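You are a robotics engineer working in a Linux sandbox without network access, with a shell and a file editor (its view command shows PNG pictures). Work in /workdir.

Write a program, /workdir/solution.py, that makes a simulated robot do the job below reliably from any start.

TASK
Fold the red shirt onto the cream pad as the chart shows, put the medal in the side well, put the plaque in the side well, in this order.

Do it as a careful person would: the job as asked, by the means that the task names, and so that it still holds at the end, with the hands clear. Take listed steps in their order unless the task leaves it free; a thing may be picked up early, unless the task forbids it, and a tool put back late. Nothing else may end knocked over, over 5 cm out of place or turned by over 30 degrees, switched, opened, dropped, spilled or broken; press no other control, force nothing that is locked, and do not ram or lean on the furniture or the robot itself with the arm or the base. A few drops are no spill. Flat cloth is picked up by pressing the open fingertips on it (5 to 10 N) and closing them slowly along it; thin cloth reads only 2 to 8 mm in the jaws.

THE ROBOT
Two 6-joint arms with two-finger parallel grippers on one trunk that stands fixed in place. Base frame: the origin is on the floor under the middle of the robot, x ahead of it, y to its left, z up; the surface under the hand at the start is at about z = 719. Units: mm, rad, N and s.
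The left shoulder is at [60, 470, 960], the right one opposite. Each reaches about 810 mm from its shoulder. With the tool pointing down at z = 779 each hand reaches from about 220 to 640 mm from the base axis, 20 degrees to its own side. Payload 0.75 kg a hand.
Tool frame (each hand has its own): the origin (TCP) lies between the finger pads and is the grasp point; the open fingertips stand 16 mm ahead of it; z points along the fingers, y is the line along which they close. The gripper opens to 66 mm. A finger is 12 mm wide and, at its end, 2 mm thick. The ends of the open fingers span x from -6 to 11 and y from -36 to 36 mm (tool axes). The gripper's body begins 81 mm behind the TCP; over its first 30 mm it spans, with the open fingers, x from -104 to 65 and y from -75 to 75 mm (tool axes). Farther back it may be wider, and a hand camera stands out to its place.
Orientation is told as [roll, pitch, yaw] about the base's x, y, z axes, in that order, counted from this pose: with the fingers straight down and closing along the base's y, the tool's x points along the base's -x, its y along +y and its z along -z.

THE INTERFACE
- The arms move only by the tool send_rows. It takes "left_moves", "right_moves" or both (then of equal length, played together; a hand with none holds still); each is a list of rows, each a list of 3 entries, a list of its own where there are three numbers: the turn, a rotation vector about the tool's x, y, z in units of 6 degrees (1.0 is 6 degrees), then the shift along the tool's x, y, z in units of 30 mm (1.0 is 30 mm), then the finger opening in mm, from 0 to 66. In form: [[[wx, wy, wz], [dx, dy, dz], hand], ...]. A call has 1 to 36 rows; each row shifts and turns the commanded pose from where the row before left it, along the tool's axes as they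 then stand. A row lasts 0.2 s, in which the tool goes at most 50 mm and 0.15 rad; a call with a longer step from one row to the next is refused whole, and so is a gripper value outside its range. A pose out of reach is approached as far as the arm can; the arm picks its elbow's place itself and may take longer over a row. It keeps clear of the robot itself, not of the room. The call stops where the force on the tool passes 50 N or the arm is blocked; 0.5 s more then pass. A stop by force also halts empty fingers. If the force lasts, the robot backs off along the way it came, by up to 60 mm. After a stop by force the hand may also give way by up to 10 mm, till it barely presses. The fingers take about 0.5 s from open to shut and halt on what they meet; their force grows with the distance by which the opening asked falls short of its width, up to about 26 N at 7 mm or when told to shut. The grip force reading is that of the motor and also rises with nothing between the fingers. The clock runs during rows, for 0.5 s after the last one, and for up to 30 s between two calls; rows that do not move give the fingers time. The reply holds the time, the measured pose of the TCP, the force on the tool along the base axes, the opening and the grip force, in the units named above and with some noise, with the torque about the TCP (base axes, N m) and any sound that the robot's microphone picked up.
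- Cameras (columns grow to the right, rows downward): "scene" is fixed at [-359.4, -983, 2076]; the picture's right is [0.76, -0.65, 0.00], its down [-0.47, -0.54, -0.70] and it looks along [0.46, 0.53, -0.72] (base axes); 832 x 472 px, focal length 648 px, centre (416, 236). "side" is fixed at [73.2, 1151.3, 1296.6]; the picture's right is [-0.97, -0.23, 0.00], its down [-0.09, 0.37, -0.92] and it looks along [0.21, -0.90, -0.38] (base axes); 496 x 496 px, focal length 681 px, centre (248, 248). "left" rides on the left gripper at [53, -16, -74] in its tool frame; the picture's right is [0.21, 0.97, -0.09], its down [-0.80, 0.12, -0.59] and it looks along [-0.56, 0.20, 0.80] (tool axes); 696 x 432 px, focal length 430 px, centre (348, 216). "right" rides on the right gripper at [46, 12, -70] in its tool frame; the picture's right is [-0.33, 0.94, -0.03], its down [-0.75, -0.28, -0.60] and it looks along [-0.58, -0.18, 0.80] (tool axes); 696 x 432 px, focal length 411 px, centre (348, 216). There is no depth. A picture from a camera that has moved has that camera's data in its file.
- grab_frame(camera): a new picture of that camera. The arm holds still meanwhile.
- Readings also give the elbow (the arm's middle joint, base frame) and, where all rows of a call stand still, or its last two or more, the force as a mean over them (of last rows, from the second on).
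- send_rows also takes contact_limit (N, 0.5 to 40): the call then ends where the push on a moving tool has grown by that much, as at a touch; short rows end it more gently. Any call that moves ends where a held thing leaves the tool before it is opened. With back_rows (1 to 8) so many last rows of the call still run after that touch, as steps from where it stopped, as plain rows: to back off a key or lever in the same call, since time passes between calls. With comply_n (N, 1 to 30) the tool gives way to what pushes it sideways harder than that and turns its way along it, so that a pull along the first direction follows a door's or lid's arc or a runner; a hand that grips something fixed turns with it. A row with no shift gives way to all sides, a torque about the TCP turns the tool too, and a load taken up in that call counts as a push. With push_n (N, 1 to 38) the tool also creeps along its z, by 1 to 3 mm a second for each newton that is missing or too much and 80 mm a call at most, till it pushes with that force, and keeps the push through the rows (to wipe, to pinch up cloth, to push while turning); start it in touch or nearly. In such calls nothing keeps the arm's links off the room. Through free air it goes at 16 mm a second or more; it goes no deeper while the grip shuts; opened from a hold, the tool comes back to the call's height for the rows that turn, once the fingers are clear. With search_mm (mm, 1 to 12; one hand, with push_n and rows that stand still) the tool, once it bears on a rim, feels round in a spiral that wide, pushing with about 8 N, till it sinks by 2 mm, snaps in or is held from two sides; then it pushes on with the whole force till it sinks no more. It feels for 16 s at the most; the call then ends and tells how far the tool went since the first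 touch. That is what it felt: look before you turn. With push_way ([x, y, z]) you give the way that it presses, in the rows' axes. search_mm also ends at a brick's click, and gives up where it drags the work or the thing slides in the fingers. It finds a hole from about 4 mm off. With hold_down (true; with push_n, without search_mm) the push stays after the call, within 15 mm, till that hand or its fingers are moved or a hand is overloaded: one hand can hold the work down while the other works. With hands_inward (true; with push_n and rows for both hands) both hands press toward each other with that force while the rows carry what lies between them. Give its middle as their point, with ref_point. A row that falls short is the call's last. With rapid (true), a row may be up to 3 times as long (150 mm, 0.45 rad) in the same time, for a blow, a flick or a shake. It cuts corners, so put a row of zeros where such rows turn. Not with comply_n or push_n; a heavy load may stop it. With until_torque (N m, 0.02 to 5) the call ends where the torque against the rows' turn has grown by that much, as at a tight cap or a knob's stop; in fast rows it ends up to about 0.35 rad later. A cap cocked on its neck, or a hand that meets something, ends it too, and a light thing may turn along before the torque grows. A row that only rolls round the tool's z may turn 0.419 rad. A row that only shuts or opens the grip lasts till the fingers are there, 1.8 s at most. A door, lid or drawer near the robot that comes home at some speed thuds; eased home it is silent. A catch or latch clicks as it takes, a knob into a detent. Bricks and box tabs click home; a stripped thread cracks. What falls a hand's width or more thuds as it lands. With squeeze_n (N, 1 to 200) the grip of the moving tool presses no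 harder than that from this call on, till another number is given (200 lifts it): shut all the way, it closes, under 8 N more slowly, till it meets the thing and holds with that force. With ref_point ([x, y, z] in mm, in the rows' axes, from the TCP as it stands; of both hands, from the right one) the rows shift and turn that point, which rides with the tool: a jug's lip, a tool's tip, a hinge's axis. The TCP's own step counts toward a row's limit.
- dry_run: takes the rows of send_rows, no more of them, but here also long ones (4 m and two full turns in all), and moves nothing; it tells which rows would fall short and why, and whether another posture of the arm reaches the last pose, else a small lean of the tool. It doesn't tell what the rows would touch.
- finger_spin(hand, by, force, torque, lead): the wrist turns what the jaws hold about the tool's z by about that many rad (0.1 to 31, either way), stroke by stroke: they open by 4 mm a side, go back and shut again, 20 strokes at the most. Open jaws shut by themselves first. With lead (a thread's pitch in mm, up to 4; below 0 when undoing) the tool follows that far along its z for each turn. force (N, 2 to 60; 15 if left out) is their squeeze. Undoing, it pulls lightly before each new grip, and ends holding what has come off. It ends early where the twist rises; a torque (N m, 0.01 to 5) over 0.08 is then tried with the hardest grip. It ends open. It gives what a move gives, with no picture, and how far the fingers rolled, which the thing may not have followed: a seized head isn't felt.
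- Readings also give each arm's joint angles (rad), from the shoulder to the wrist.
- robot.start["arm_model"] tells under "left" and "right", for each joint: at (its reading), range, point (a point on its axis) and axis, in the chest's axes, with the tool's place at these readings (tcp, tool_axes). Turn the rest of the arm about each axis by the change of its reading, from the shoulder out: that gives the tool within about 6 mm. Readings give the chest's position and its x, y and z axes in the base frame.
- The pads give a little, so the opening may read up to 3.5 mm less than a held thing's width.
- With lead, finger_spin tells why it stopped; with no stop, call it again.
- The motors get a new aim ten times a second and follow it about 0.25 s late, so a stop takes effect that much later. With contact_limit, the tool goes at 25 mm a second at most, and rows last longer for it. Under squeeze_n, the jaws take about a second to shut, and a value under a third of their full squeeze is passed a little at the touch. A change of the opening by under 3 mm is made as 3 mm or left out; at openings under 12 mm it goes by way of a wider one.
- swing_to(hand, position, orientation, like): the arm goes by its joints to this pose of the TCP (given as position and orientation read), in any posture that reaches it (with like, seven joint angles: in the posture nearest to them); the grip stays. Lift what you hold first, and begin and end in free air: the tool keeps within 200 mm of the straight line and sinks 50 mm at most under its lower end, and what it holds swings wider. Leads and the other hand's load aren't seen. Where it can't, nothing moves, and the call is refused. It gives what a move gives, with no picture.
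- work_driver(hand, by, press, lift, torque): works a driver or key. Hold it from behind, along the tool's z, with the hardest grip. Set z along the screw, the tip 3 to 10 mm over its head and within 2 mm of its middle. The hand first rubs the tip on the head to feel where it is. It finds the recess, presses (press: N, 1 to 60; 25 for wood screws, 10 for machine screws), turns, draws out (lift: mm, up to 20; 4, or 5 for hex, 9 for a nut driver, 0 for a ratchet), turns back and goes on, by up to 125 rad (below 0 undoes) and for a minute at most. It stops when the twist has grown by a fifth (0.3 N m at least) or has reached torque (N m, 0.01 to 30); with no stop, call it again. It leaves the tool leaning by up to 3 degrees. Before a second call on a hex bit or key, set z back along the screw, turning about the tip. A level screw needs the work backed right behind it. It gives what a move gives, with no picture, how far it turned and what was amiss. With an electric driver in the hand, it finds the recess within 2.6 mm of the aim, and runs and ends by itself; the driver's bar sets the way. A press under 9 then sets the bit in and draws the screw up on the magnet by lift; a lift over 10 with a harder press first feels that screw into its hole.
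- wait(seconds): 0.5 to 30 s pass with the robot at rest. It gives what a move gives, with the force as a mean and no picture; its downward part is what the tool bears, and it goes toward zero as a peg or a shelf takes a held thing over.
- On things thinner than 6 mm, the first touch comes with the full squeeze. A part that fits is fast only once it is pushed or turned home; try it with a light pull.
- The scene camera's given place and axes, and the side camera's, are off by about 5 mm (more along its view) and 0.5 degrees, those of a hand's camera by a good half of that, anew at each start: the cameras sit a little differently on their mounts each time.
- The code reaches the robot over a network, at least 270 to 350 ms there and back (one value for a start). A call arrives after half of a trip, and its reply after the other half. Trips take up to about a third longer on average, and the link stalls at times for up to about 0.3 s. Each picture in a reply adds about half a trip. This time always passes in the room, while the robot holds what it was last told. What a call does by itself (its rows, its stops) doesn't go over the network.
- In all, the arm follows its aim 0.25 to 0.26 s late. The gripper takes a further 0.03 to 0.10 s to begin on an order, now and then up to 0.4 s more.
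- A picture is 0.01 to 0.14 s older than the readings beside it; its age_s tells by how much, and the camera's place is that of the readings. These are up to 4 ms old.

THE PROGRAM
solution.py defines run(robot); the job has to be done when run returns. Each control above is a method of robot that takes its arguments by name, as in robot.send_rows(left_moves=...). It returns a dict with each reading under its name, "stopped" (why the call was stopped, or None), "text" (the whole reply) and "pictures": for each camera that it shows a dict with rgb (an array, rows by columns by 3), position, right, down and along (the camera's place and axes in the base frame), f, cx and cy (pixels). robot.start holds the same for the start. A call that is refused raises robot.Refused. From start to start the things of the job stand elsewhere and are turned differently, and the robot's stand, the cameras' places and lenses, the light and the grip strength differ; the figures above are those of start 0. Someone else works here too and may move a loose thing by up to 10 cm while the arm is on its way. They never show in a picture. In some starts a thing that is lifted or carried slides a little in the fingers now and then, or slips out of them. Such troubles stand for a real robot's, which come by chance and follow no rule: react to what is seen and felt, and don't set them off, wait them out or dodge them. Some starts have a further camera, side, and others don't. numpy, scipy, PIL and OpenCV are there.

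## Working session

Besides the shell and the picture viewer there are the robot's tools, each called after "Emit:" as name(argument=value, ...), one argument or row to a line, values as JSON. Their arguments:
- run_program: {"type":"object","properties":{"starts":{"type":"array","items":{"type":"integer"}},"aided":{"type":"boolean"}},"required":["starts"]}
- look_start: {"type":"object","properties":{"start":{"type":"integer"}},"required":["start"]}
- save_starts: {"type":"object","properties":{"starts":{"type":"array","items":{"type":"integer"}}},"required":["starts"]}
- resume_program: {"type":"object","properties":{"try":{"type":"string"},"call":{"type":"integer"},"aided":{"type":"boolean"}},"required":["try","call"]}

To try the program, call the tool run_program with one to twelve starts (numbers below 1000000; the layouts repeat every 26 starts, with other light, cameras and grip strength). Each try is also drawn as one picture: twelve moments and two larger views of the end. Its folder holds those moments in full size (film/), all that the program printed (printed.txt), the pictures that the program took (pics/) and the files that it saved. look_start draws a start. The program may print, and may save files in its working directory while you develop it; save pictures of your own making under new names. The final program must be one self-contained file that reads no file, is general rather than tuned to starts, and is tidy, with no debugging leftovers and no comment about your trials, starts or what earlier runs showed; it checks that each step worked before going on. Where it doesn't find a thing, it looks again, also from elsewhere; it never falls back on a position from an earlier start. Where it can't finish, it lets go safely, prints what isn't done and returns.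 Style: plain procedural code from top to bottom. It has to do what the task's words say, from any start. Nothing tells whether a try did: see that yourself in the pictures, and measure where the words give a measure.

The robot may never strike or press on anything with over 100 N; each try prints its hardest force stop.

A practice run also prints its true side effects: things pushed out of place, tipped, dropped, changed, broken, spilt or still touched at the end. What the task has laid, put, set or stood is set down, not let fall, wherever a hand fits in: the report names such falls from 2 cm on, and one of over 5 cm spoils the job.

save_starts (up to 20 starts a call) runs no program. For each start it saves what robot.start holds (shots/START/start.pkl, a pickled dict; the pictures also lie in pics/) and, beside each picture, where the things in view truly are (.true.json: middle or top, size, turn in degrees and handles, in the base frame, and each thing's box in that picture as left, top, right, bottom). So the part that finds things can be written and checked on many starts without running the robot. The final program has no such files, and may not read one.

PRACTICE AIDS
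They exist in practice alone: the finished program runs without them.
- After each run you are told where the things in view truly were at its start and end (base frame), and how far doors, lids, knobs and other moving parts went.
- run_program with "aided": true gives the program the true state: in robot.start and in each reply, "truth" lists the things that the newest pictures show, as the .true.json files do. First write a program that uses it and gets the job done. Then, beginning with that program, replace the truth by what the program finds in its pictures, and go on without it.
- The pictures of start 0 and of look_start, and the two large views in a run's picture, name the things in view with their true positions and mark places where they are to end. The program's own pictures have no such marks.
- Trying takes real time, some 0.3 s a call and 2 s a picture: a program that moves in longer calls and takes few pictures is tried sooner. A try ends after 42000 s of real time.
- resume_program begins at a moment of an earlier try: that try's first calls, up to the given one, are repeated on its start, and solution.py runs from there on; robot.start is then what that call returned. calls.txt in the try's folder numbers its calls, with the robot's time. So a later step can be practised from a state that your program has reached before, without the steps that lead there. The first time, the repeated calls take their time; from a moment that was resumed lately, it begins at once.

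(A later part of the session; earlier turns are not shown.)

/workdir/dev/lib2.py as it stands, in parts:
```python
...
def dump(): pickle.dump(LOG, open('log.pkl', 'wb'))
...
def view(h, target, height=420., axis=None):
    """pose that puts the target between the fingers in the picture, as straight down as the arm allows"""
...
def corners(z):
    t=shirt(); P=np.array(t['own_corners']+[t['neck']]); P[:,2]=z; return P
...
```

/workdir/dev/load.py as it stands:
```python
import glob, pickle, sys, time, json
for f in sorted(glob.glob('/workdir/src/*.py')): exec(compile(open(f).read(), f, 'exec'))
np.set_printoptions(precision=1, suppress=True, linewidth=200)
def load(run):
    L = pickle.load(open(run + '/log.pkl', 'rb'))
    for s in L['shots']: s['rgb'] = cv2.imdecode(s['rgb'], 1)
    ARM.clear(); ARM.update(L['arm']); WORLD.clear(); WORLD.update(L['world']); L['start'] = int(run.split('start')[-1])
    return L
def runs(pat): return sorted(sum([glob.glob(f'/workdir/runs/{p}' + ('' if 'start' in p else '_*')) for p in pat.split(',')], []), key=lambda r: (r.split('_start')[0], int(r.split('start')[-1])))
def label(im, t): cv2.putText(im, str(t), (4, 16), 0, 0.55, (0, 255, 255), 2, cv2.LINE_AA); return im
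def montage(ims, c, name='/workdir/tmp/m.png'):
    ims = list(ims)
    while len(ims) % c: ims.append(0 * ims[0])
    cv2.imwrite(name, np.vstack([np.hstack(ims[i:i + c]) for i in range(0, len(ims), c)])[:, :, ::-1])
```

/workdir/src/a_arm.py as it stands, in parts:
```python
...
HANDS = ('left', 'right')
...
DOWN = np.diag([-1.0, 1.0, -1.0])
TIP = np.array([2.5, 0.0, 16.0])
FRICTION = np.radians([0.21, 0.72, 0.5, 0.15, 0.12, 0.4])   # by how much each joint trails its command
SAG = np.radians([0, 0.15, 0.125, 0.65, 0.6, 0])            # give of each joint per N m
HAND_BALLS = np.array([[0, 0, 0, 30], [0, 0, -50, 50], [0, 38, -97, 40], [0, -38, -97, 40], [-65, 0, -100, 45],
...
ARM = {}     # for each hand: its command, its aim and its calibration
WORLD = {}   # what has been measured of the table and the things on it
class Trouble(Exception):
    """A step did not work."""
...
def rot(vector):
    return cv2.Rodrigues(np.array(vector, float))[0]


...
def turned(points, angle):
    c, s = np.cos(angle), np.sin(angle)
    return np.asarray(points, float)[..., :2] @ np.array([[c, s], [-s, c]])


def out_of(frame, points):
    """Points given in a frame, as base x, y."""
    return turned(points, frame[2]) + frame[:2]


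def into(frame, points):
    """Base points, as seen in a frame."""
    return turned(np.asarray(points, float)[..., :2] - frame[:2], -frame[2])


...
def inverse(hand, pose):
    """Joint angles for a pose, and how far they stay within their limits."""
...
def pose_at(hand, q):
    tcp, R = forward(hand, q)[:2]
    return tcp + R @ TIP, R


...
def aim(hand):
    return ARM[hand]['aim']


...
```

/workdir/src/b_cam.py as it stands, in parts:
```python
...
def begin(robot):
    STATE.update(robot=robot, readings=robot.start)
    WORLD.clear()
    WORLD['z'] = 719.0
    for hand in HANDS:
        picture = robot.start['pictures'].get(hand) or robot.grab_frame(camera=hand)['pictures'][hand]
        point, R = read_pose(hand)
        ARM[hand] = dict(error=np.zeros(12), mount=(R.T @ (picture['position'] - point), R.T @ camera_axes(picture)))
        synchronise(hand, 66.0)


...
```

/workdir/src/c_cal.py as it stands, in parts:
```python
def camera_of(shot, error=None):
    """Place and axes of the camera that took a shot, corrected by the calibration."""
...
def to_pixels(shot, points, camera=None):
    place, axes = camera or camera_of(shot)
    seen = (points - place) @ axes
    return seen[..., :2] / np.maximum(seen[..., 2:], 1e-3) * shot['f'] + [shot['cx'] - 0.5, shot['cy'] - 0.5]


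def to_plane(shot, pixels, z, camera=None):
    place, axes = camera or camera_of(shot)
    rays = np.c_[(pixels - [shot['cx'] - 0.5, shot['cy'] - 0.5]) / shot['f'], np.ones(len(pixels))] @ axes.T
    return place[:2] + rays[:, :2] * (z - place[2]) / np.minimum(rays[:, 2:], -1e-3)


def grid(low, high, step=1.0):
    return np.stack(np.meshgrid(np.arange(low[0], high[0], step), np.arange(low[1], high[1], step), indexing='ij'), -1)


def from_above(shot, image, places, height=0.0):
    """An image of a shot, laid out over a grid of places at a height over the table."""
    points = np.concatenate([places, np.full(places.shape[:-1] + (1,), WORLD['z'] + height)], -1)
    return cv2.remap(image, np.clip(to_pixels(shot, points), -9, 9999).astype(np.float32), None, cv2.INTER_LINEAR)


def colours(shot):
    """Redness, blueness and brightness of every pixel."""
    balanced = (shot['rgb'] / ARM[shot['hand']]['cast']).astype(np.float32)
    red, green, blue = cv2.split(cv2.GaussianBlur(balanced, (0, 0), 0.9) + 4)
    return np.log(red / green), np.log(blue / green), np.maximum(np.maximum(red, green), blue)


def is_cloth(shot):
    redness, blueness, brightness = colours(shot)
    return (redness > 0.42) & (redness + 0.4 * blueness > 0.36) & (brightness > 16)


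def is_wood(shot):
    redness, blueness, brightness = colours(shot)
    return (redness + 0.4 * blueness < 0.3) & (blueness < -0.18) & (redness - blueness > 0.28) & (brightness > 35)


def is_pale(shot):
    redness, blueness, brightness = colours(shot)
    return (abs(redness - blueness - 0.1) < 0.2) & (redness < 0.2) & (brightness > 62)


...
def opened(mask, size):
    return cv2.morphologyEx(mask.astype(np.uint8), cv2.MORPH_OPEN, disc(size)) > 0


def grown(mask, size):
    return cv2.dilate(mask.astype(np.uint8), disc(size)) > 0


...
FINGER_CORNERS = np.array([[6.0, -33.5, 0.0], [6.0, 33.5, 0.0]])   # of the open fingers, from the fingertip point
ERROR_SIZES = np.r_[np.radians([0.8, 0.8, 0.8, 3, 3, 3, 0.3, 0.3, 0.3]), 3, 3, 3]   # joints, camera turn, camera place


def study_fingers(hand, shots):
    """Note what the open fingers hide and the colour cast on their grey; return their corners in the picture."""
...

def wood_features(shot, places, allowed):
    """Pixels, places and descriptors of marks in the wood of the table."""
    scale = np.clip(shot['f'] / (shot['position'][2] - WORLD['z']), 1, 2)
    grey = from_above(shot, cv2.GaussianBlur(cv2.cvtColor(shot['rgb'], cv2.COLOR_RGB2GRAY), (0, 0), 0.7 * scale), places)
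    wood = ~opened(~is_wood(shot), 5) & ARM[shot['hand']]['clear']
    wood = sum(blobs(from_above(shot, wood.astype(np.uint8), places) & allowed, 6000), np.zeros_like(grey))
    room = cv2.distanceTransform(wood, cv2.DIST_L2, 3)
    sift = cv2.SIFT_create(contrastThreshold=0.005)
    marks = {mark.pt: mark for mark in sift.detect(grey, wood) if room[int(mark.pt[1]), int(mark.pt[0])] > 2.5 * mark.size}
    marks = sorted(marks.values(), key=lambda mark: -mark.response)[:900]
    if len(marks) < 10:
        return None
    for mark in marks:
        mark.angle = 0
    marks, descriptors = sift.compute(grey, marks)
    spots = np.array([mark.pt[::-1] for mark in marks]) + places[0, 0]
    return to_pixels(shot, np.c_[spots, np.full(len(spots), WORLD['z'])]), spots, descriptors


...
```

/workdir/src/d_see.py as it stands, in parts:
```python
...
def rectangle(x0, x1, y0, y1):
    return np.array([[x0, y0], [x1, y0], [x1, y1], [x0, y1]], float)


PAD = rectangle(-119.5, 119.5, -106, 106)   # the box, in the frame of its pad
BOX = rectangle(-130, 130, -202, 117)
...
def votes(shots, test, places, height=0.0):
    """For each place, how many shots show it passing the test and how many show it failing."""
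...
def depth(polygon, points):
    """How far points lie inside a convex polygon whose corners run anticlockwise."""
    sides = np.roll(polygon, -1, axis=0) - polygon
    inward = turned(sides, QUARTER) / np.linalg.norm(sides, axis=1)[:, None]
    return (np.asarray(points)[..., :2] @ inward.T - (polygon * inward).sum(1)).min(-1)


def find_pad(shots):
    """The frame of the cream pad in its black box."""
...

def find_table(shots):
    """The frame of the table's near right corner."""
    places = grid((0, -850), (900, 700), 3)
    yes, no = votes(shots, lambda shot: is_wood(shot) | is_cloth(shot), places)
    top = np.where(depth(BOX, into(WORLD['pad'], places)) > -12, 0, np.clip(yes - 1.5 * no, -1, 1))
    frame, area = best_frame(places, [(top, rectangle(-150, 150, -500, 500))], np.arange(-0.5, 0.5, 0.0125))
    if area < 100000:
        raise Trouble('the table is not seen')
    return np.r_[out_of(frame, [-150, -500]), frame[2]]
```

View /workdir/tmp/m.png

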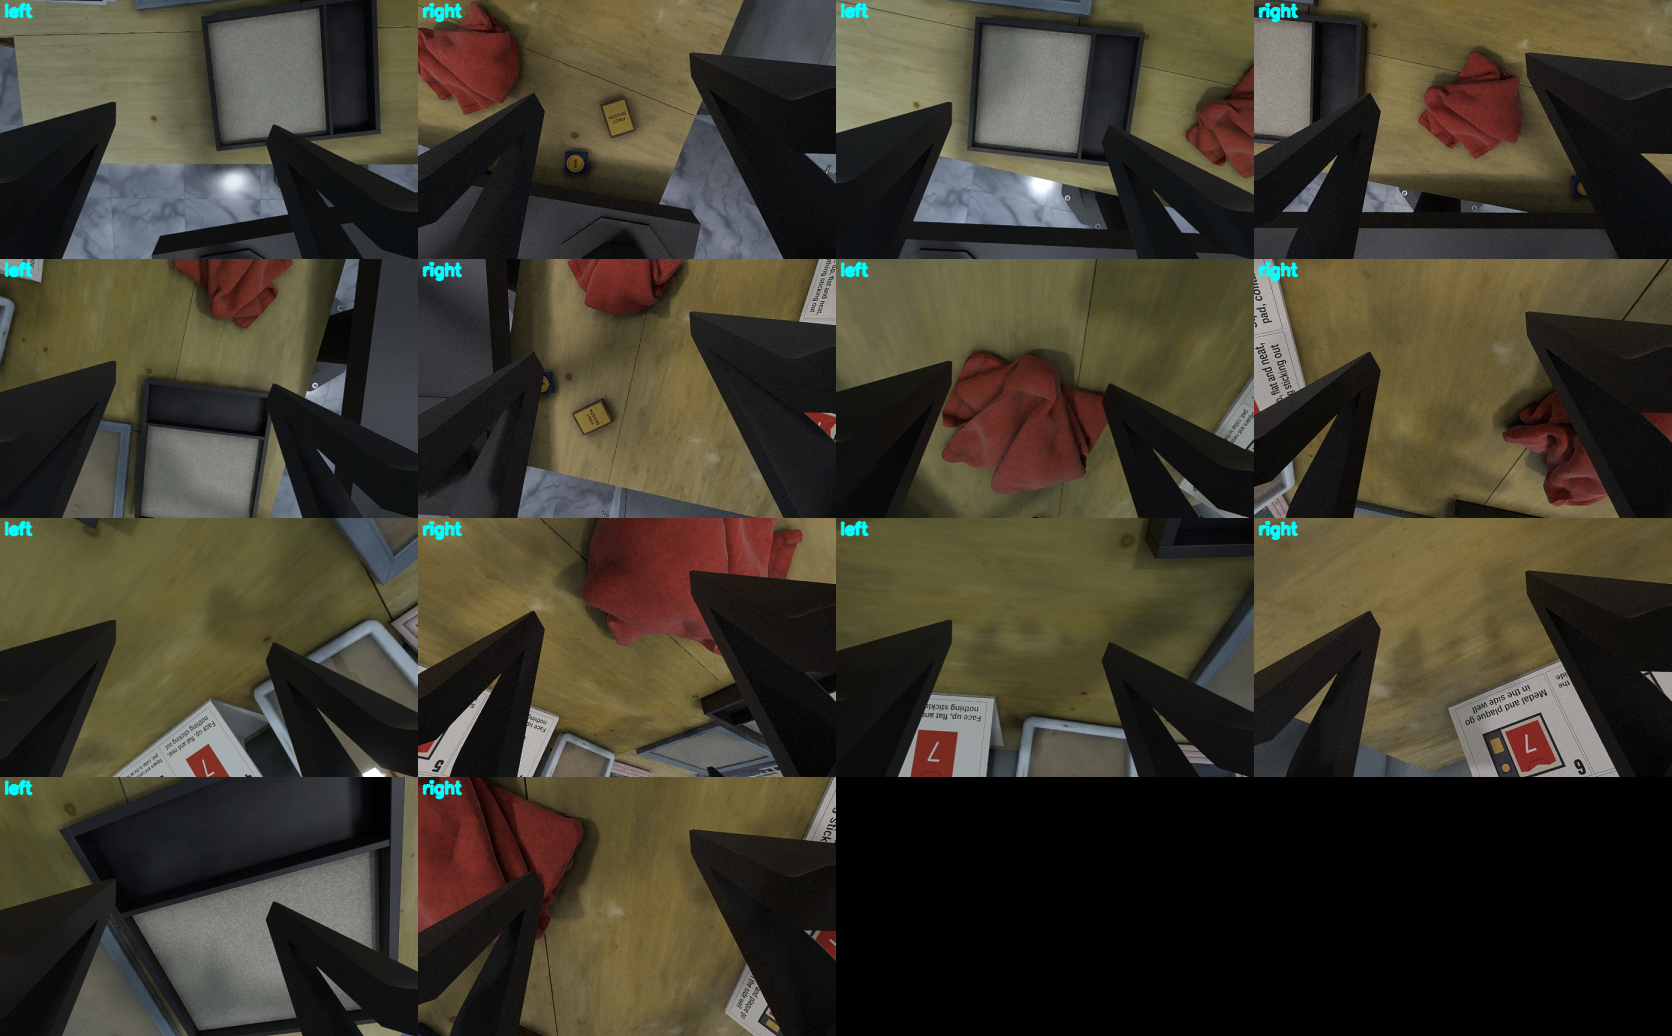

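```bash
cd /workdir && cp src/c_cal.py tmp/c_cal_sift.py && python3 - <<'E'
s=open('src/c_cal.py').read()
i=s.index('def wood_features')
s=s[:i]+'''def wood_grain(shot, places):
    """The grain of the table in a shot, seen from above, and where a whole patch of it is in view."""
    step = places[1, 0, 0] - places[0, 0, 0]
    blur = 0.6 * step * shot['f'] / (shot['position'][2] - WORLD['z'])
    grey = cv2.GaussianBlur(cv2.cvtColor(shot['rgb'], cv2.COLOR_RGB2GRAY).astype(np.float32), (0, 0), blur)
    wood = ~grown(opened(~is_wood(shot), 5), 9) & ARM[shot['hand']]['clear']
    beside_box = abs(into(WORLD['pad'], places)[..., 1]) > 225
    wood = ((from_above(shot, wood.astype(np.float32), places) > 0.99) & beside_box).astype(np.float32)
    grain = np.log(from_above(shot, grey, places) + 8)
    grain -= cv2.GaussianBlur(grain * wood, (0, 0), 3.5) / (cv2.GaussianBlur(wood, (0, 0), 3.5) + 1e-6)
    return np.clip(grain * wood, -0.06, 0.06), cv2.blur(wood, (2 * PATCH, 2 * PATCH)) > 0.93


def match_grain(first, second, search):
    """Grid cells that show the same patches of wood in two shots."""
    (a, whole_a), (b, whole_b) = first, second
    margin = PATCH + search
    a, b = np.pad(a, margin), np.pad(b, margin)
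    cells = cv2.goodFeaturesToTrack(a, 60, 1e-4, PATCH, mask=np.pad(whole_a & whole_b, margin).astype(np.uint8), blockSize=15)
    pairs = []
    for column, row in [] if cells is None else cells[:, 0].astype(int):
        likeness = cv2.matchTemplate(b[row - margin:row + margin + 1, column - margin:column + margin + 1],
                                     a[row - PATCH:row + PATCH + 1, column - PATCH:column + PATCH + 1], cv2.TM_CCOEFF_NORMED)
        i, j = np.unravel_index(likeness.argmax(), likeness.shape)
        if likeness[i, j] > 0.45 and min(i, j) > 0 and max(i, j) < 2 * search:
            before, peak, after = np.array([likeness[i - 1:i + 2, j], likeness[i, j - 1:j + 2]]).T
            shift = np.array([i, j]) - search + (after - before) / (4 * peak - 2 * before - 2 * after + 1e-6)
            pairs.append(np.array([[0, 0], shift]) + [row - margin, column - margin])
    if len(pairs) < 6:
        return None
    pairs = np.array(pairs)
    agree = cv2.estimateAffine2D(pairs[:, 0].copy(), pairs[:, 1].copy(), ransacReprojThreshold=1.5)[1].ravel() > 0
    return pairs[agree] if agree.sum() >= max(6, 0.4 * len(pairs)) else None


def calibrate(shots, corners, step, search):
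    """Fit joint offsets, camera mounts and table height so that all shots agree on the grain of the table."""
    places = grid((120, -680), (880, 900), step)
    grains, matches = [wood_grain(shot, places) for shot in shots], {}
    for pair in itertools.combinations(range(len(shots)), 2):
        cells = match_grain(grains[pair[0]], grains[pair[1]], int(search / step))
        if cells is not None:
            matches[pair] = [to_pixels(shots[k], np.c_[spots, np.full(len(spots), WORLD['z'])])
                             for k, spots in zip(pair, cells.swapaxes(0, 1) * step + places[0, 0])]
    if len(matches) < 8:
        raise Trouble('too little grain was found on the table')

    def errors(values):
        return dict(zip(HANDS, values[:24].reshape(2, 12) * ERROR_SIZES))

    def misfit(values, softness):
        error, z = errors(values), TABLE_Z + 8 * values[24]
        cameras = [camera_of(shot, error[shot['hand']]) for shot in shots]
        gaps = np.concatenate([to_plane(shots[i], a, z, cameras[i]) - to_plane(shots[j], b, z, cameras[j])
                               for (i, j), (a, b) in matches.items()]).ravel()
        parts = [0.7 * gaps / (1 + (gaps / softness) ** 2) ** 0.35, values]
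        for hand, shot in zip(HANDS, shots):
            offset, axes = ARM[hand]['mount']
            mount = offset + error[hand][9:], rot(error[hand][6:9]) @ axes
            parts.append((to_pixels(shot, FINGER_CORNERS, mount) - corners[hand]).ravel() / 1.5)
        return np.concatenate(parts)

    values = np.r_[ARM['left']['error'] / ERROR_SIZES, ARM['right']['error'] / ERROR_SIZES, (WORLD['z'] - TABLE_Z) / 8]
    for softness in (search / 8, 1.0):
        values = least_squares(misfit, values, args=(softness,), max_nfev=25, xtol=1e-4).x
    for hand, error in errors(values).items():
        read = inverse(hand, aim(hand))[0] - ARM[hand]['error'][:6]
        ARM[hand].update(error=error, aim=(*pose_at(hand, read + error[:6]), aim(hand)[2]))
    WORLD['z'] = TABLE_Z + 8 * values[24]
    return matches, misfit(values, 1.0)  #DEV
'''
s=s.replace("# joints, camera turn, camera place\n","# joints, camera turn, camera place\nPATCH = 12   # half the side of a patch of wood grain, in grid cells\n")
open('src/c_cal.py','w').write(s)
s=open('src/b_cam.py').read().replace("WORLD['z'] = 719.0","WORLD['z'] = TABLE_Z"); open('src/b_cam.py','w').write(s)
s=open('src/a_arm.py').read().replace("TIP = np.array([2.5, 0.0, 16.0])\n","TIP = np.array([2.5, 0.0, 16.0])\nTABLE_Z = 719.0   # nominal; the calibration measures it\n"); open('src/a_arm.py','w').write(s)
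E
cat > tmp/t.py <<'E'
exec(open('/workdir/dev/load.py').read())
cv2.setNumThreads(1)
for r in runs('039')[int(sys.argv[1])::2]:
    L=load(r); S=L['shots']; T=L['truth']; t0=time.time()
    c={h:study_fingers(h,[s for s in S if s['hand']==h]) for h in HANDS}
    for a in ((2,90),(1.5,15)):
        WORLD['pad']=find_pad(S[:6:2]); t1=time.time()
        try: M,res=calibrate(S,c,*a)
        except Trouble as e: print(r,e); break
        t2=time.time()
        n=np.zeros(len(S),int)
        for (i,j),v in M.items(): n[i]+=1; n[j]+=1
        WORLD['pad']=find_pad(S[:6:2])
        print(L['start'],'t %.0f'%(t2-t1),n,len(res)//2,'res %.2f'%np.median(abs(res[:-33])/.7),'dz %.1f'%(WORLD['z']-T['shadow box']['foot_top_z'][0]),'pad',WORLD['pad'][:2]-T['pad']['centre'][:2],'%.1f'%(np.degrees(WORLD['pad'][2])-90-T['shadow box']['yaw']),'f %.1f'%abs(res[-8:]).max())
    print('   ',*[ARM[h]['error']*([57.3]*9+[1]*3) for h in HANDS])
    pickle.dump((ARM,WORLD),open(r+'/cal.pkl','wb'))
E
export OMP_NUM_THREADS=1 OPENBLAS_NUM_THREADS=1; python3 tmp/t.py 0 > tmp/o0 2>&1 & python3 tmp/t.py 1; wait; cat tmp/o0
```

```text
1 t 3 [ 6  9 10 12 12 10 10  9  6 10  6  5  4  9] 1123 res 0.43 dz -2.8 pad [-1.  4.] 0.9 f 1.8
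1 t 4 [ 8 12 12 12 12 11 10 12 10 12 11  7  4 11] 2563 res 0.30 dz -2.4 pad [-1.  3.] 0.9 f 1.9
    [ 0.6  0.1 -0.2 -0.8  1.   1.7  0.   0.2 -0.1  0.8 -0.1 -0.2] [-1.1  0.1  0.   3.5 -0.8  0.9 -0.1 -0.3  0.1  3.2  2.5 -7.2]
3 t 2 [ 6  3 10 10 10 11 10  9  6 10  7  2  0  8] 1081 res 0.46 dz -0.9 pad [-3. -2.] -0.1 f 1.8
3 t 5 [ 8  7 11 12 11 11 11 10 11 11 10  4  0 11] 2310 res 0.38 dz 0.8 pad [-3. -3.] -0.5 f 2.5
    [ 1.3 -0.2 -0.1 -4.8  1.3  3.5  0.2  0.2 -0.1 -0.2  3.3 -2.3] [-0.  -0.1  0.5 -1.5  1.9  0.9 -0.2  0.   0.1  0.3 -0.6 -0. ]
7 t 3 [ 5  8  9 10 10  6 10  6  5 10  5  0  4  8] 1094 res 0.47 dz 1.6 pad [10. -2.] -0.9 f 2.8
7 t 4 [ 8  9 12 12 11  9 11 12  9 12  8  3  6 10] 2415 res 0.38 dz 0.7 pad [10. -2.] -0.9 f 3.3
    [-0.9 -0.1 -0.4  1.7 -0.2 -0.2 -0.3 -0.1 -0.2 -1.4  1.4  4.1] [ 0.8  0.4 -0.6 -3.8  0.8  0.3  0.1  0.   0.  -3.7 -3.1  2. ]
17 t 2 [ 4  8 10 11 11 11  9 10  6 10  5  4  4  9] 1227 res 0.37 dz -0.2 pad [ 1. -1.] -0.3 f 0.6
17 t 4 [ 7  9 12 11 12 11 11 12  8 13  9  7  5 11] 2598 res 0.25 dz -0.3 pad [ 1. -1.] -0.3 f 0.8
    [-0.8 -0.2  0.5  1.6 -0.8 -2.4  0.2  0.2 -0.2 -2.2  2.5  4.4] [-0.8 -0.2  0.4  1.9  0.8 -2.   0.1 -0.2  0.  -3.2 -0.1  2.2]
22 t 3 [ 3  6  8 10  8  8 11  9  7 10  7  4  0  7] 826 res 0.39 dz -0.1 pad [ 0. -2.] 0.2 f 1.4
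22 t 3 [ 4  8  8 12  9  9 11 10  9 10  9  4  0  9] 1858 res 0.25 dz -0.1 pad [ 0. -2.] 0.2 f 1.8
    [-0.6  0.2 -0.3  1.   0.4  3.   0.  -0.1  0.  -0.4 -0.3  3.7] [ 0.5  0.2 -0.1 -2.1  1.3  2.9 -0.3  0.1  0.1 -0.1 -2.2 -0.7]
25 t 2 [ 5  6  9 10  9  9  8  7  7 12  6  5  0  7] 720 res 0.46 dz 3.2 pad [3. 1.] 0.4 f 1.1
25 t 4 [ 9  8 12 12 11 11 12 12 10 13 11  8  6 11] 2361 res 0.22 dz 2.1 pad [3. 1.] 0.4 f 1.6
    [-0.5 -0.1 -0.2  1.9 -0.2  3.   0.1 -0.2  0.1 -6.1  1.5  6.6] [-0.9 -0.1 -0.5  2.9  0.4 -5.8  0.  -0.2  0.   3.1 -0.6 -1.3]
0 t 3 [ 5  8  8 10 12  9  9 11  6 11  5  3  1  8] 1145 res 0.39 dz 3.2 pad [ 6. -2.] -0.4 f 1.9
0 t 4 [ 6  9 10 11 12 10 11 12  9 12  8  6  7  9] 2262 res 0.29 dz 2.8 pad [ 8. -3.] 0.1 f 2.2
    [-1.2  0.1 -0.5  3.  -0.8  0.1 -0.1 -0.2 -0.  -5.7  2.6  7.2] [-0.4 -0.1 -0.3  0.8  0.2  0.6 -0.  -0.3  0.1  1.2 -0.8  2.7]
2 t 3 [ 5  8 11  9 11  9  3  8  5  9  4  4  0  8] 1013 res 0.41 dz 0.2 pad [-2.  3.] 0.2 f 1.6
2 t 5 [ 8 10 12 13 12 11 11 13 12 13 12  8  8 11] 2655 res 0.31 dz -0.1 pad [-2.  3.] 0.2 f 3.2
    [-0.6  0.2  0.3  2.8  0.1  2.9  0.1  0.3  0.   4.7 -1.6 -3.3] [ 0.8 -0.   0.  -0.9 -0.6 -2.9 -0.2  0.  -0.   1.1 -0.6 -3.5]
5 t 3 [ 4  7 12 10 12 10  8  7  5  8  4  3  4  8] 969 res 0.52 dz 1.4 pad [-1.  3.] -0.1 f 2.3
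5 t 5 [12 10 12 13 12 12 12 13 12 12 11  7  8 12] 3118 res 0.41 dz 0.3 pad [-2.  3.] -0.1 f 2.4
    [ 1.8 -0.2  0.3 -4.3  0.3 -2.   0.   0.2 -0.  -0.7 -0.2 -0.9] [-0.6  0.  -0.4  2.5 -0.3  1.3  0.1 -0.2  0.   3.9  0.7 -1.3]
10 t 3 [ 7  8 10 10 12  8  9 11  5 11  6  0  4  7] 928 res 0.47 dz 3.2 pad [1. 1.] 0.4 f 1.5
10 t 5 [ 8  9 12 10 12 11 10 11  8 12  8  3  5  9] 2439 res 0.34 dz 2.6 pad [2. 1.] 0.4 f 2.4
    [-0.9  0.1 -0.   3.2 -0.6  0.4  0.1  0.3 -0.1 -3.2 -0.3 -2.9] [-0.6 -0.  -0.6  2.1  0.5 -0.7  0.  -0.2  0.   0.6 -1.5 -2.1]
20 t 2 [ 4  7  8 11  9  7  5  8  5  9  5  1  0  7] 718 res 0.54 dz 1.0 pad [1. 5.] 0.7 f 1.2
20 t 5 [ 6 11 12 12 12 11 10 13 12 12 11  6  7 11] 2403 res 0.39 dz -0.4 pad [1. 6.] 0.7 f 1.7
    [-1.7  0.3  0.1  7.  -0.1  1.2  0.4 -0.  -0.   0.9  1.1 -1.4] [ 0.5  0.  -0.1  0.3 -2.   3.2  0.2 -0.2  0.2  1.2 -1.5 -5.3]
24 t 2 [ 4  9 11 11 12 11  9  9  6  9  8  3  4 10] 1123 res 0.34 dz -0.1 pad [ 3. -1.] -0.4 f 1.9
24 t 4 [ 7 10 11 12 12 11 11 12  9 11  9  7  7 11] 2639 res 0.21 dz -0.4 pad [ 3. -1.] -0.4 f 2.3
    [-0.4  0.2 -0.4  0.5  0.6  3.1  0.2  0.3 -0.1  1.9  3.   3.7] [-1.1 -0.2  0.3  2.5  0.7  1.7  0.3  0.1  0.1  0.9 -1.1 -2.3]
```

```bash
cd /workdir && python3 - <<'E'
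s=open('src/d_see.py').read()
i=s.index('def find_table')
s=s[:i]+'''def find_table(shots):
    """The frame of the table's near right corner."""
    places = grid((0, -850), (900, 900), 3)
    yes, no = votes(shots, lambda shot: is_wood(shot) | is_cloth(shot), places)
    top = np.where(depth(BOX, into(WORLD['pad'], places)) > -12, 0, np.clip(yes - 1.5 * no, -1, 1))

    def edge(along, weights):
        order = np.argsort(-along)
        gain = np.cumsum(weights[order])
        return gain.max(), along[order][gain.argmax()]

    front = (top != 0) & (abs(into(WORLD['pad'], places) - [-150, -280]) < [250, 560]).all(-1)
    _, near, angle = max((*edge(turned(places[front], -angle)[:, 0], top[front]), angle) for angle in np.arange(-0.5, 0.5, 0.005))
    along = turned(places, -angle)
    band = abs(along[..., 0] - near - 200) < 170
    return np.r_[turned([near, edge(along[band][:, 1], top[band])[1]], angle), angle]
'''
open('src/d_see.py','w').write(s)
E
cat >> dev/load.py <<'E'
def loadcal(r):
    L=load(r); A,W=pickle.load(open(r+'/cal.pkl','rb')); ARM.update(A); WORLD.update(W); return L
class Map:
    def __init__(s,shots,lo,hi,step,height=0):
        s.P=grid(lo,hi,step); s.hi=s.P[-1,-1]; s.step=step; a=0; w=1e-6
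        for sh in shots:
            k=from_above(sh,ARM[sh['hand']]['clear'].astype(np.float32),s.P,height)[...,None]
            a=a+k*from_above(sh,(sh['rgb']/ARM[sh['hand']]['cast']).astype(np.float32),s.P,height); w=w+k
        s.im=(255*np.clip(a/w/200,0,1)**.8).astype(np.uint8)[::-1,::-1].copy()
    def px(s,p): return np.round((s.hi-np.asarray(p,float)[...,:2])/s.step)[...,::-1].astype(np.int32)
    def poly(s,p,c=(0,255,255),closed=True): cv2.polylines(s.im,[s.px(p).reshape(-1,1,2).copy()],closed,c,1,cv2.LINE_AA); return s
    def dots(s,ps,c=(0,255,0),r=2):
        for p in s.px(np.atleast_2d(ps)): cv2.circle(s.im,tuple(int(v) for v in p),r,c,-1)
        return s
    def lab(s,t): return label(s.im,t)
E
cat > tmp/t2.py <<'E'
exec(open('/workdir/dev/load.py').read())
ims=[]
for r in runs('039'):
    L=loadcal(r); S=L['shots']; t=WORLD['table']=find_table(S[:6]); pickle.dump((ARM,WORLD),open(r+'/cal.pkl','wb'))
    T=L['truth']
    print(L['start'],t*[1,1,57.3],'pad',into(t,WORLD['pad']),'%.0f'%((WORLD['pad'][2]-t[2])*57.3),*[into(t,T[k]['centre']) for k in('red shirt','medal','plaque','folding chart')])
    ims.append(Map(S[:6],(100,-750),(950,850),3).poly(out_of(t,rectangle(0,500,0,1400))).poly(out_of(WORLD['pad'],PAD)).poly(out_of(WORLD['pad'],BOX)).lab(L['start']))
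montage(ims,3)
E
python3 tmp/t2.py
```

```text
0 [ 131.6 -511.8   -8.3] pad [172.7 986.1] 4 [144.3 440.2] [103.4 180.6] [255.5 246.3] [669.8 364.4]
1 [ 173.1 -292.2  -21.2] pad [-43.  821.3] 20 [ 72.4 313.6] [212.9 150.4] [84.2 42.6] [622.5 360.8]
2 [ 141.6 -437.4  -12.6] pad [168.5 944. ] 2 [168.6 462.4] [240.2 261.2] [ 98.2 208.9] [666.1 331.8]
3 [ 175.7 -573.3   -9.5] pad [ 63.1 914.1] 7 [120.8 402.6] [145.  178.6] [254.2 229.2] [673.1 416.5]
5 [ 139.9 -432.8  -12.9] pad [169.5 981.3] -0 [144.1 536.4] [ 80.1 224.3] [216.5 202.1] [660.4 337.6]
7 [ 121.8 -337.    -9.7] pad [141.7 984.2] -0 [140.8 528.5] [ 97.3 155.7] [243.2 227.5] [667.3 304.3]
10 [ 346.3 -425.2    9.2] pad [170.9 966.3] 11 [195.5 453.8] [ 92.5 179.7] [277.5 202.5] [666.7 323.1]
17 [ 416.7 -440.8   12.9] pad [160.2 958.2] 4 [178.4 446.3] [ 64.5 159.4] [277.5 171.2] [686.5 304.3]
20 [ 152.1 -538.5  -13.5] pad [169.3 997.4] 3 [146.1 420.1] [153.3 214.1] [287.2 217.4] [660.2 330.3]
22 [ 101.1 -537.2  -10.9] pad [175.9 911.9] 6 [207.9 470. ] [ 83.9 203.8] [206.3 155. ] [669.7 377.5]
24 [ 267.5 -479.3   -6.6] pad [195.9 967.2] 3 [187.7 549.5] [ 93.5 249.7] [245.5 232. ] [680.9 358.8]
25 [ 151.6 -268.9  -28.6] pad [-36.4 766.3] 11 [ 80.9 286.8] [175.3  53.5] [245.2  86. ] [625.  337.9]
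```

View /workdir/tmp/m.png

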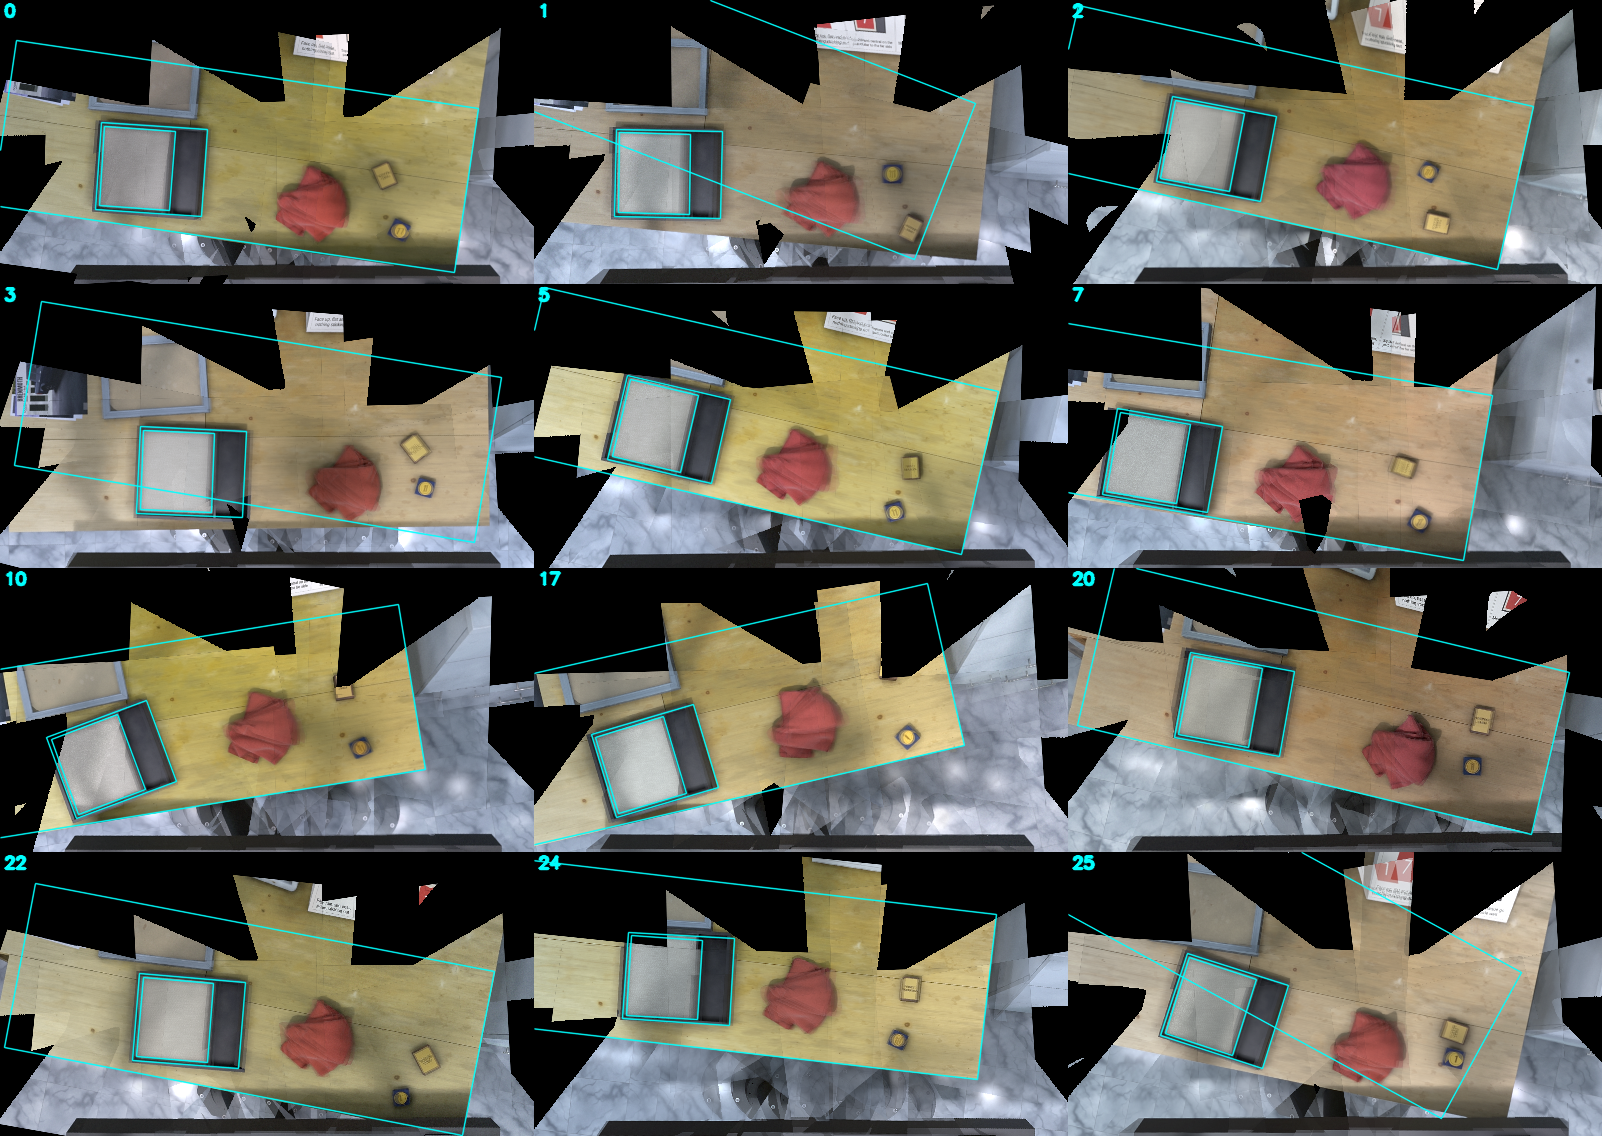

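```bash
cd /workdir && cat > tmp/t3.py <<'E'
exec(open('/workdir/dev/load.py').read())
np.set_printoptions(precision=2)
for r in runs('039'):
    L=loadcal(r); S=L['shots']; T=L['truth']; P=grid((100,-700),(800,800),3); pad=WORLD['pad']
    c=np.array(T['red shirt']['centre'][:2]); d=np.linalg.norm(P-c,axis=-1); q=into(pad,P)
    md=into(np.r_[T['medal']['centre'][:2],np.radians(T['medal']['yaw'])],P)
    reg=dict(wood=(d>150)&(q[...,1]<-230)&(q[...,1]>-850)&(q[...,0]>-20)&(q[...,0]<250),pad=depth(PAD,q)>15,floor=(q[...,0]<-240)&(abs(q[...,1])<200)&(P[...,0]>170),cloth=d<60,medal=(abs(md).max(-1)<23)&(np.linalg.norm(md,axis=-1)>24))
    for h in HANDS:
        out=[]
        for k,m in reg.items():
            v=np.concatenate([np.stack([from_above(s,x,P,18 if k in('pad','medal') else 0) for x in colours(s)],-1)[m&(from_above(s,ARM[h]['clear'].astype(np.float32),P,18 if k in('pad','medal') else 0)>.99)] for s in S[:6] if s['hand']==h])
            if len(v)>5:
                w=np.percentile(v[:,0]-v[:,1],[8,92]); out.append('%s %.2f %.2f %3d w%.2f/%.2f'%(k[0],*np.median(v,0),*w))
        print(L['start'],h[0],' | '.join(out))
E
python3 tmp/t3.py
```

```text
0 l w 0.08 -0.60 101 w0.53/0.78 | p 0.02 0.01 107 w0.00/0.02 | f -0.09 0.15 135 w-0.27/-0.21 | c 0.91 0.10  94 w0.74/0.90
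0 r w 0.09 -0.66 111 w0.59/0.89 | c 0.94 -0.14 121 w0.93/1.11 | m -0.08 0.52  57 w-0.73/0.02
1 l w 0.13 -0.27 100 w0.31/0.45 | p -0.03 0.01 119 w-0.06/-0.02 | f -0.10 0.15 168 w-0.29/-0.21 | c 0.76 0.01 108 w0.68/0.82
1 r w 0.12 -0.27 100 w0.29/0.48 | p -0.01 0.01 131 w-0.04/-0.02 | f -0.09 0.16 170 w-0.27/-0.24 | c 0.76 -0.15 116 w0.79/0.96 | m -0.09 0.53  48 w-0.76/0.37
2 l w 0.15 -0.56 100 w0.58/0.80 | p -0.00 -0.03 125 w0.02/0.04 | f -0.10 0.10 147 w-0.22/-0.13 | c 0.82 0.16 105 w0.60/0.68
2 r w 0.19 -0.48 119 w0.54/0.83 | p 0.04 -0.05 113 w0.08/0.10 | f -0.06 0.07 160 w-0.14/-0.12 | c 0.86 0.13 124 w0.65/0.77 | m -0.06 0.36  61 w-0.60/0.13
3 l w 0.15 -0.41 112 w0.44/0.62 | p 0.01 0.00 144 w-0.00/0.01 | c 0.76 -0.20  71 w0.83/1.20
3 r w 0.13 -0.29 120 w0.36/0.59 | p -0.02 0.02 134 w-0.04/-0.03 | c 0.79 -0.13  82 w0.77/1.00 | m 0.09 -0.13  78 w-0.73/0.62
5 l w 0.12 -0.66 129 w0.62/0.93 | p -0.01 -0.01 132 w-0.01/0.01 | f -0.10 0.16 157 w-0.29/-0.21 | c 0.90 0.06 121 w0.77/0.89
5 r w 0.09 -0.58 139 w0.56/0.83 | f -0.11 0.18 146 w-0.32/-0.28 | c 0.88 -0.10 124 w0.85/1.13 | m -0.05 0.42  73 w-0.70/0.20
7 l w 0.17 -0.35 128 w0.40/0.61 | p -0.03 0.00 133 w-0.04/-0.02 | f -0.13 0.16 148 w-0.30/-0.26 | c 0.86 0.03 113 w0.75/0.88
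7 r w 0.20 -0.26 147 w0.39/0.58 | c 0.73 0.06 108 w0.62/0.78 | m -0.05 0.42  59 w-0.67/0.15
10 l w 0.11 -0.78 132 w0.71/1.01 | p 0.02 -0.01 141 w0.01/0.03 | f -0.04 0.13 147 w-0.24/-0.10 | c 0.76 -0.16 106 w0.84/0.97
10 r w 0.16 -0.77 130 w0.80/1.07 | c 0.92 0.00 108 w0.82/0.96 | m -0.21 0.47  52 w-0.88/0.00
17 l w 0.12 -0.51 124 w0.50/0.71 | p -0.03 -0.01 153 w-0.03/-0.02 | f -0.10 0.14 150 w-0.26/-0.23 | c 0.82 0.05 114 w0.70/0.83
17 r w 0.14 -0.52 152 w0.57/0.80 | c 0.82 -0.16 143 w0.87/1.02 | m -0.10 0.37  84 w-0.58/0.06
20 l w 0.24 -0.49 106 w0.61/0.82 | p 0.00 -0.07 121 w0.06/0.08 | f -0.09 0.09 139 w-0.20/-0.11 | c 0.83 -0.07 100 w0.78/0.96
20 r w 0.22 -0.34 103 w0.45/0.66 | p -0.02 -0.02 107 w-0.01/0.01 | f -0.10 0.12 136 w-0.25/-0.20 | c 0.83 0.07  95 w0.69/0.82 | m 0.04 0.09  44 w-0.79/0.60
22 l w 0.09 -0.50 112 w0.49/0.66 | p 0.02 -0.04 128 w0.05/0.07 | f -0.05 0.12 151 w-0.20/-0.11 | c 0.81 -0.21  99 w0.92/1.13
22 r w 0.07 -0.43 113 w0.39/0.62 | p -0.01 -0.04 141 w0.02/0.03 | f -0.10 0.14 141 w-0.27/-0.21 | c 0.85 -0.12 108 w0.85/1.03 | m -0.13 0.47  36 w-0.91/0.09
24 l w 0.09 -0.60 113 w0.56/0.79 | p -0.05 0.00 115 w-0.06/-0.04 | f -0.12 0.16 132 w-0.31/-0.21 | c 0.72 -0.07 102 w0.71/0.85
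24 r w 0.12 -0.50 142 w0.54/0.80 | p -0.00 -0.02 107 w0.01/0.02 | f -0.09 0.14 138 w-0.25/-0.22 | c 0.76 -0.10 126 w0.71/0.90 | m -0.12 0.43  60 w-0.72/0.33
25 l w 0.12 -0.25 115 w0.31/0.41 | p -0.02 -0.03 107 w-0.01/0.02 | f -0.11 0.11 133 w-0.24/-0.17 | c 0.80 0.00  98 w0.72/0.86
25 r w 0.12 -0.21 133 w0.27/0.44 | p 0.00 -0.03 141 w0.03/0.04 | f -0.09 0.13 150 w-0.25/-0.20 | c 0.81 -0.13 133 w0.83/0.97 | m -0.09 0.49  55 w-0.73/-0.14
```

```bash
cd /workdir && python3 - <<'E'
s=open('src/c_cal.py').read()
s=s.replace("return (redness + 0.4 * blueness < 0.3) & (blueness < -0.18) & (redness - blueness > 0.28) & (brightness > 35)","return (redness + 0.4 * blueness < 0.3) & (redness - blueness > 0.17) & (brightness > 30)")
s=s.replace("return (abs(redness - blueness - 0.1) < 0.2) & (redness < 0.2) & (brightness > 62)","return (abs(redness - blueness - 0.03) < 0.15) & (redness < 0.2) & (brightness > 62)")
open('src/c_cal.py','w').write(s)
E
export OMP_NUM_THREADS=1 OPENBLAS_NUM_THREADS=1; python3 tmp/t.py 0 > tmp/o0 2>&1 & python3 tmp/t.py 1 >tmp/o1; wait; cat tmp/o0 tmp/o1 | awk 'NR%3==2' | cut -c1-150; python3 tmp/t2.py
cat > tmp/t3.py <<'E'
exec(open('/workdir/dev/load.py').read())
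ims=[]
for r in runs('039'):
    L=loadcal(r); S=L['shots']; T=L['truth']
    for k in('medal','plaque'):
        c=np.array(T[k]['centre'][:2]); P=grid(c-45,c+45,3)
        o=sorted(S,key=lambda s:-from_above(s,ARM[s['hand']]['clear'].astype(np.float32),P,18).mean())
        for s in o[:2]: ims.append(Map([s],c-60,c+59.9,.6,T[k]['size'][2]).dots(c).lab(L['start']))
    print(L['start'],T['medal']['size'],T['plaque']['size'])
montage(ims,8)
E
python3 tmp/t3.py
```

```text
0 t 4 [ 6  9 10 11 12 10 11 12  9 12  8  6  7  9] 2264 res 0.30 dz 2.8 pad [ 8. -3.] 0.1 f 2.3
2 t 6 [ 8 10 12 13 12 11 11 13 12 13 12  8  8 11] 2706 res 0.31 dz -0.1 pad [-2.  3.] 0.2 f 3.3
5 t 5 [12 10 12 13 12 12 12 13 12 12 11  7  8 12] 3167 res 0.41 dz 0.4 pad [-1.  2.] -0.1 f 2.4
10 t 4 [ 8  9 12 10 12 11 10 12  8 12  8  3  6  9] 2451 res 0.34 dz 2.5 pad [2. 1.] 0.4 f 2.3
20 t 7 [ 6 11 12 12 12 11 10 13 12 12 11  6  7 11] 2452 res 0.38 dz 0.0 pad [1. 6.] 0.7 f 1.7
24 t 4 [ 7 10 11 12 12 11 12 12  9 11 10  7  7 11] 2677 res 0.21 dz -0.4 pad [ 3. -1.] -0.4 f 2.4
1 t 4 [ 9 12 12 12 12 11 12 12 10 12 11  8  4 11] 2716 res 0.31 dz -2.5 pad [-1.  3.] 0.9 f 2.3
3 t 5 [ 9  8 11 12 11 11 11 11 11 11 10  4  0 12] 2363 res 0.39 dz 0.6 pad [-3. -3.] -0.1 f 2.5
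7 t 4 [ 8  9 12 12 11  9 11 12 10 13  8  5  6 10] 2535 res 0.37 dz 0.6 pad [10. -2.] -0.9 f 3.4
17 t 4 [ 7  9 12 11 12 11 11 12  8 13  9  7  5 11] 2644 res 0.25 dz -0.4 pad [ 1. -1.] -0.3 f 0.8
22 t 4 [ 4  8  8 12  9  9 11 10  9 10  9  4  0  9] 1962 res 0.25 dz 0.1 pad [ 0. -2.] 0.2 f 1.6
25 t 4 [ 9  9 12 12 12 11 12 13 10 13 11  8  7 11] 2714 res 0.25 dz 1.7 pad [3. 1.] -0.1 f 1.7
0 [ 130.6 -512.2   -8.3] pad [173.7 986.7] 4 [145.3 440.9] [104.4 181.2] [256.5 246.9] [670.7 365. ]
1 [ 170.1 -474.9   -5.7] pad [162.4 985. ] 5 [138.2 465. ] [230.1 270.2] [ 77.3 200.6] [681.  363.7]
2 [ 139.8 -438.3  -12.6] pad [170.  945.2] 2 [170.1 463.6] [241.8 262.4] [ 99.7 210.1] [667.6 333. ]
3 [ 225.2 -616.7    0.6] pad [172.1 933. ] -3 [140.  419.3] [124.7 194.4] [241.  225.3] [686.2 336.8]
5 [ 138.8 -433.2  -12.9] pad [171.6 981.2] -0 [145.1 537.1] [ 81.1 224.9] [217.5 202.8] [661.4 338.3]
7 [ 126.6 -343.7   -8.9] pad [150.7 987.8] -1 [142.9 532.1] [ 93.8 160.1] [240.8 229.6] [666.  300.1]
10 [ 345.7 -425.7    9.2] pad [171.5 966.8] 11 [196.2 454.3] [ 93.2 180.2] [278.2 203. ] [667.4 323.5]
17 [ 415.8 -442.2   12.9] pad [161.3 959.4] 4 [179.6 447.4] [ 65.7 160.6] [278.7 172.4] [687.7 305.5]
20 [ 154.1 -542.2  -13.2] pad [171.6 999.6] 3 [145.5 422.5] [151.6 216.4] [285.5 219. ] [659.  330.1]
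22 [  95.6 -536.2  -11.2] pad [176.9 912.8] 6 [211.1 471. ] [ 88.5 204.2] [211.2 156.1] [673.4 380.9]
24 [ 266.7 -480.1   -6.6] pad [196.5 968.1] 3 [188.4 550.4] [ 94.2 250.6] [246.2 232.9] [681.6 359.7]
25 [ 131.7 -461.3  -11.7] pad [168.3 936.2] -6 [141.  443.3] [163.5 192.7] [239.9 203.4] [676.5 334. ]
0 [53.0, 53.0, 18.0] [53.0, 71.0, 18.0]
1 [55.0, 55.0, 20.0] [52.0, 70.0, 18.0]
2 [49.0, 49.0, 18.0] [52.0, 70.0, 17.0]
3 [50.0, 50.0, 18.0] [55.0, 74.0, 18.0]
5 [50.0, 50.0, 20.0] [51.0, 68.0, 18.0]
7 [54.0, 54.0, 19.0] [51.0, 68.0, 18.0]
10 [51.0, 51.0, 21.0] [55.0, 74.0, 16.0]
17 [54.0, 54.0, 20.0] [49.0, 66.0, 18.0]
20 [53.0, 53.0, 18.0] [56.0, 76.0, 16.0]
22 [48.0, 48.0, 18.0] [55.0, 75.0, 18.0]
24 [48.0, 48.0, 18.0] [52.0, 70.0, 16.0]
25 [54.0, 54.0, 20.0] [56.0, 76.0, 18.0]
```

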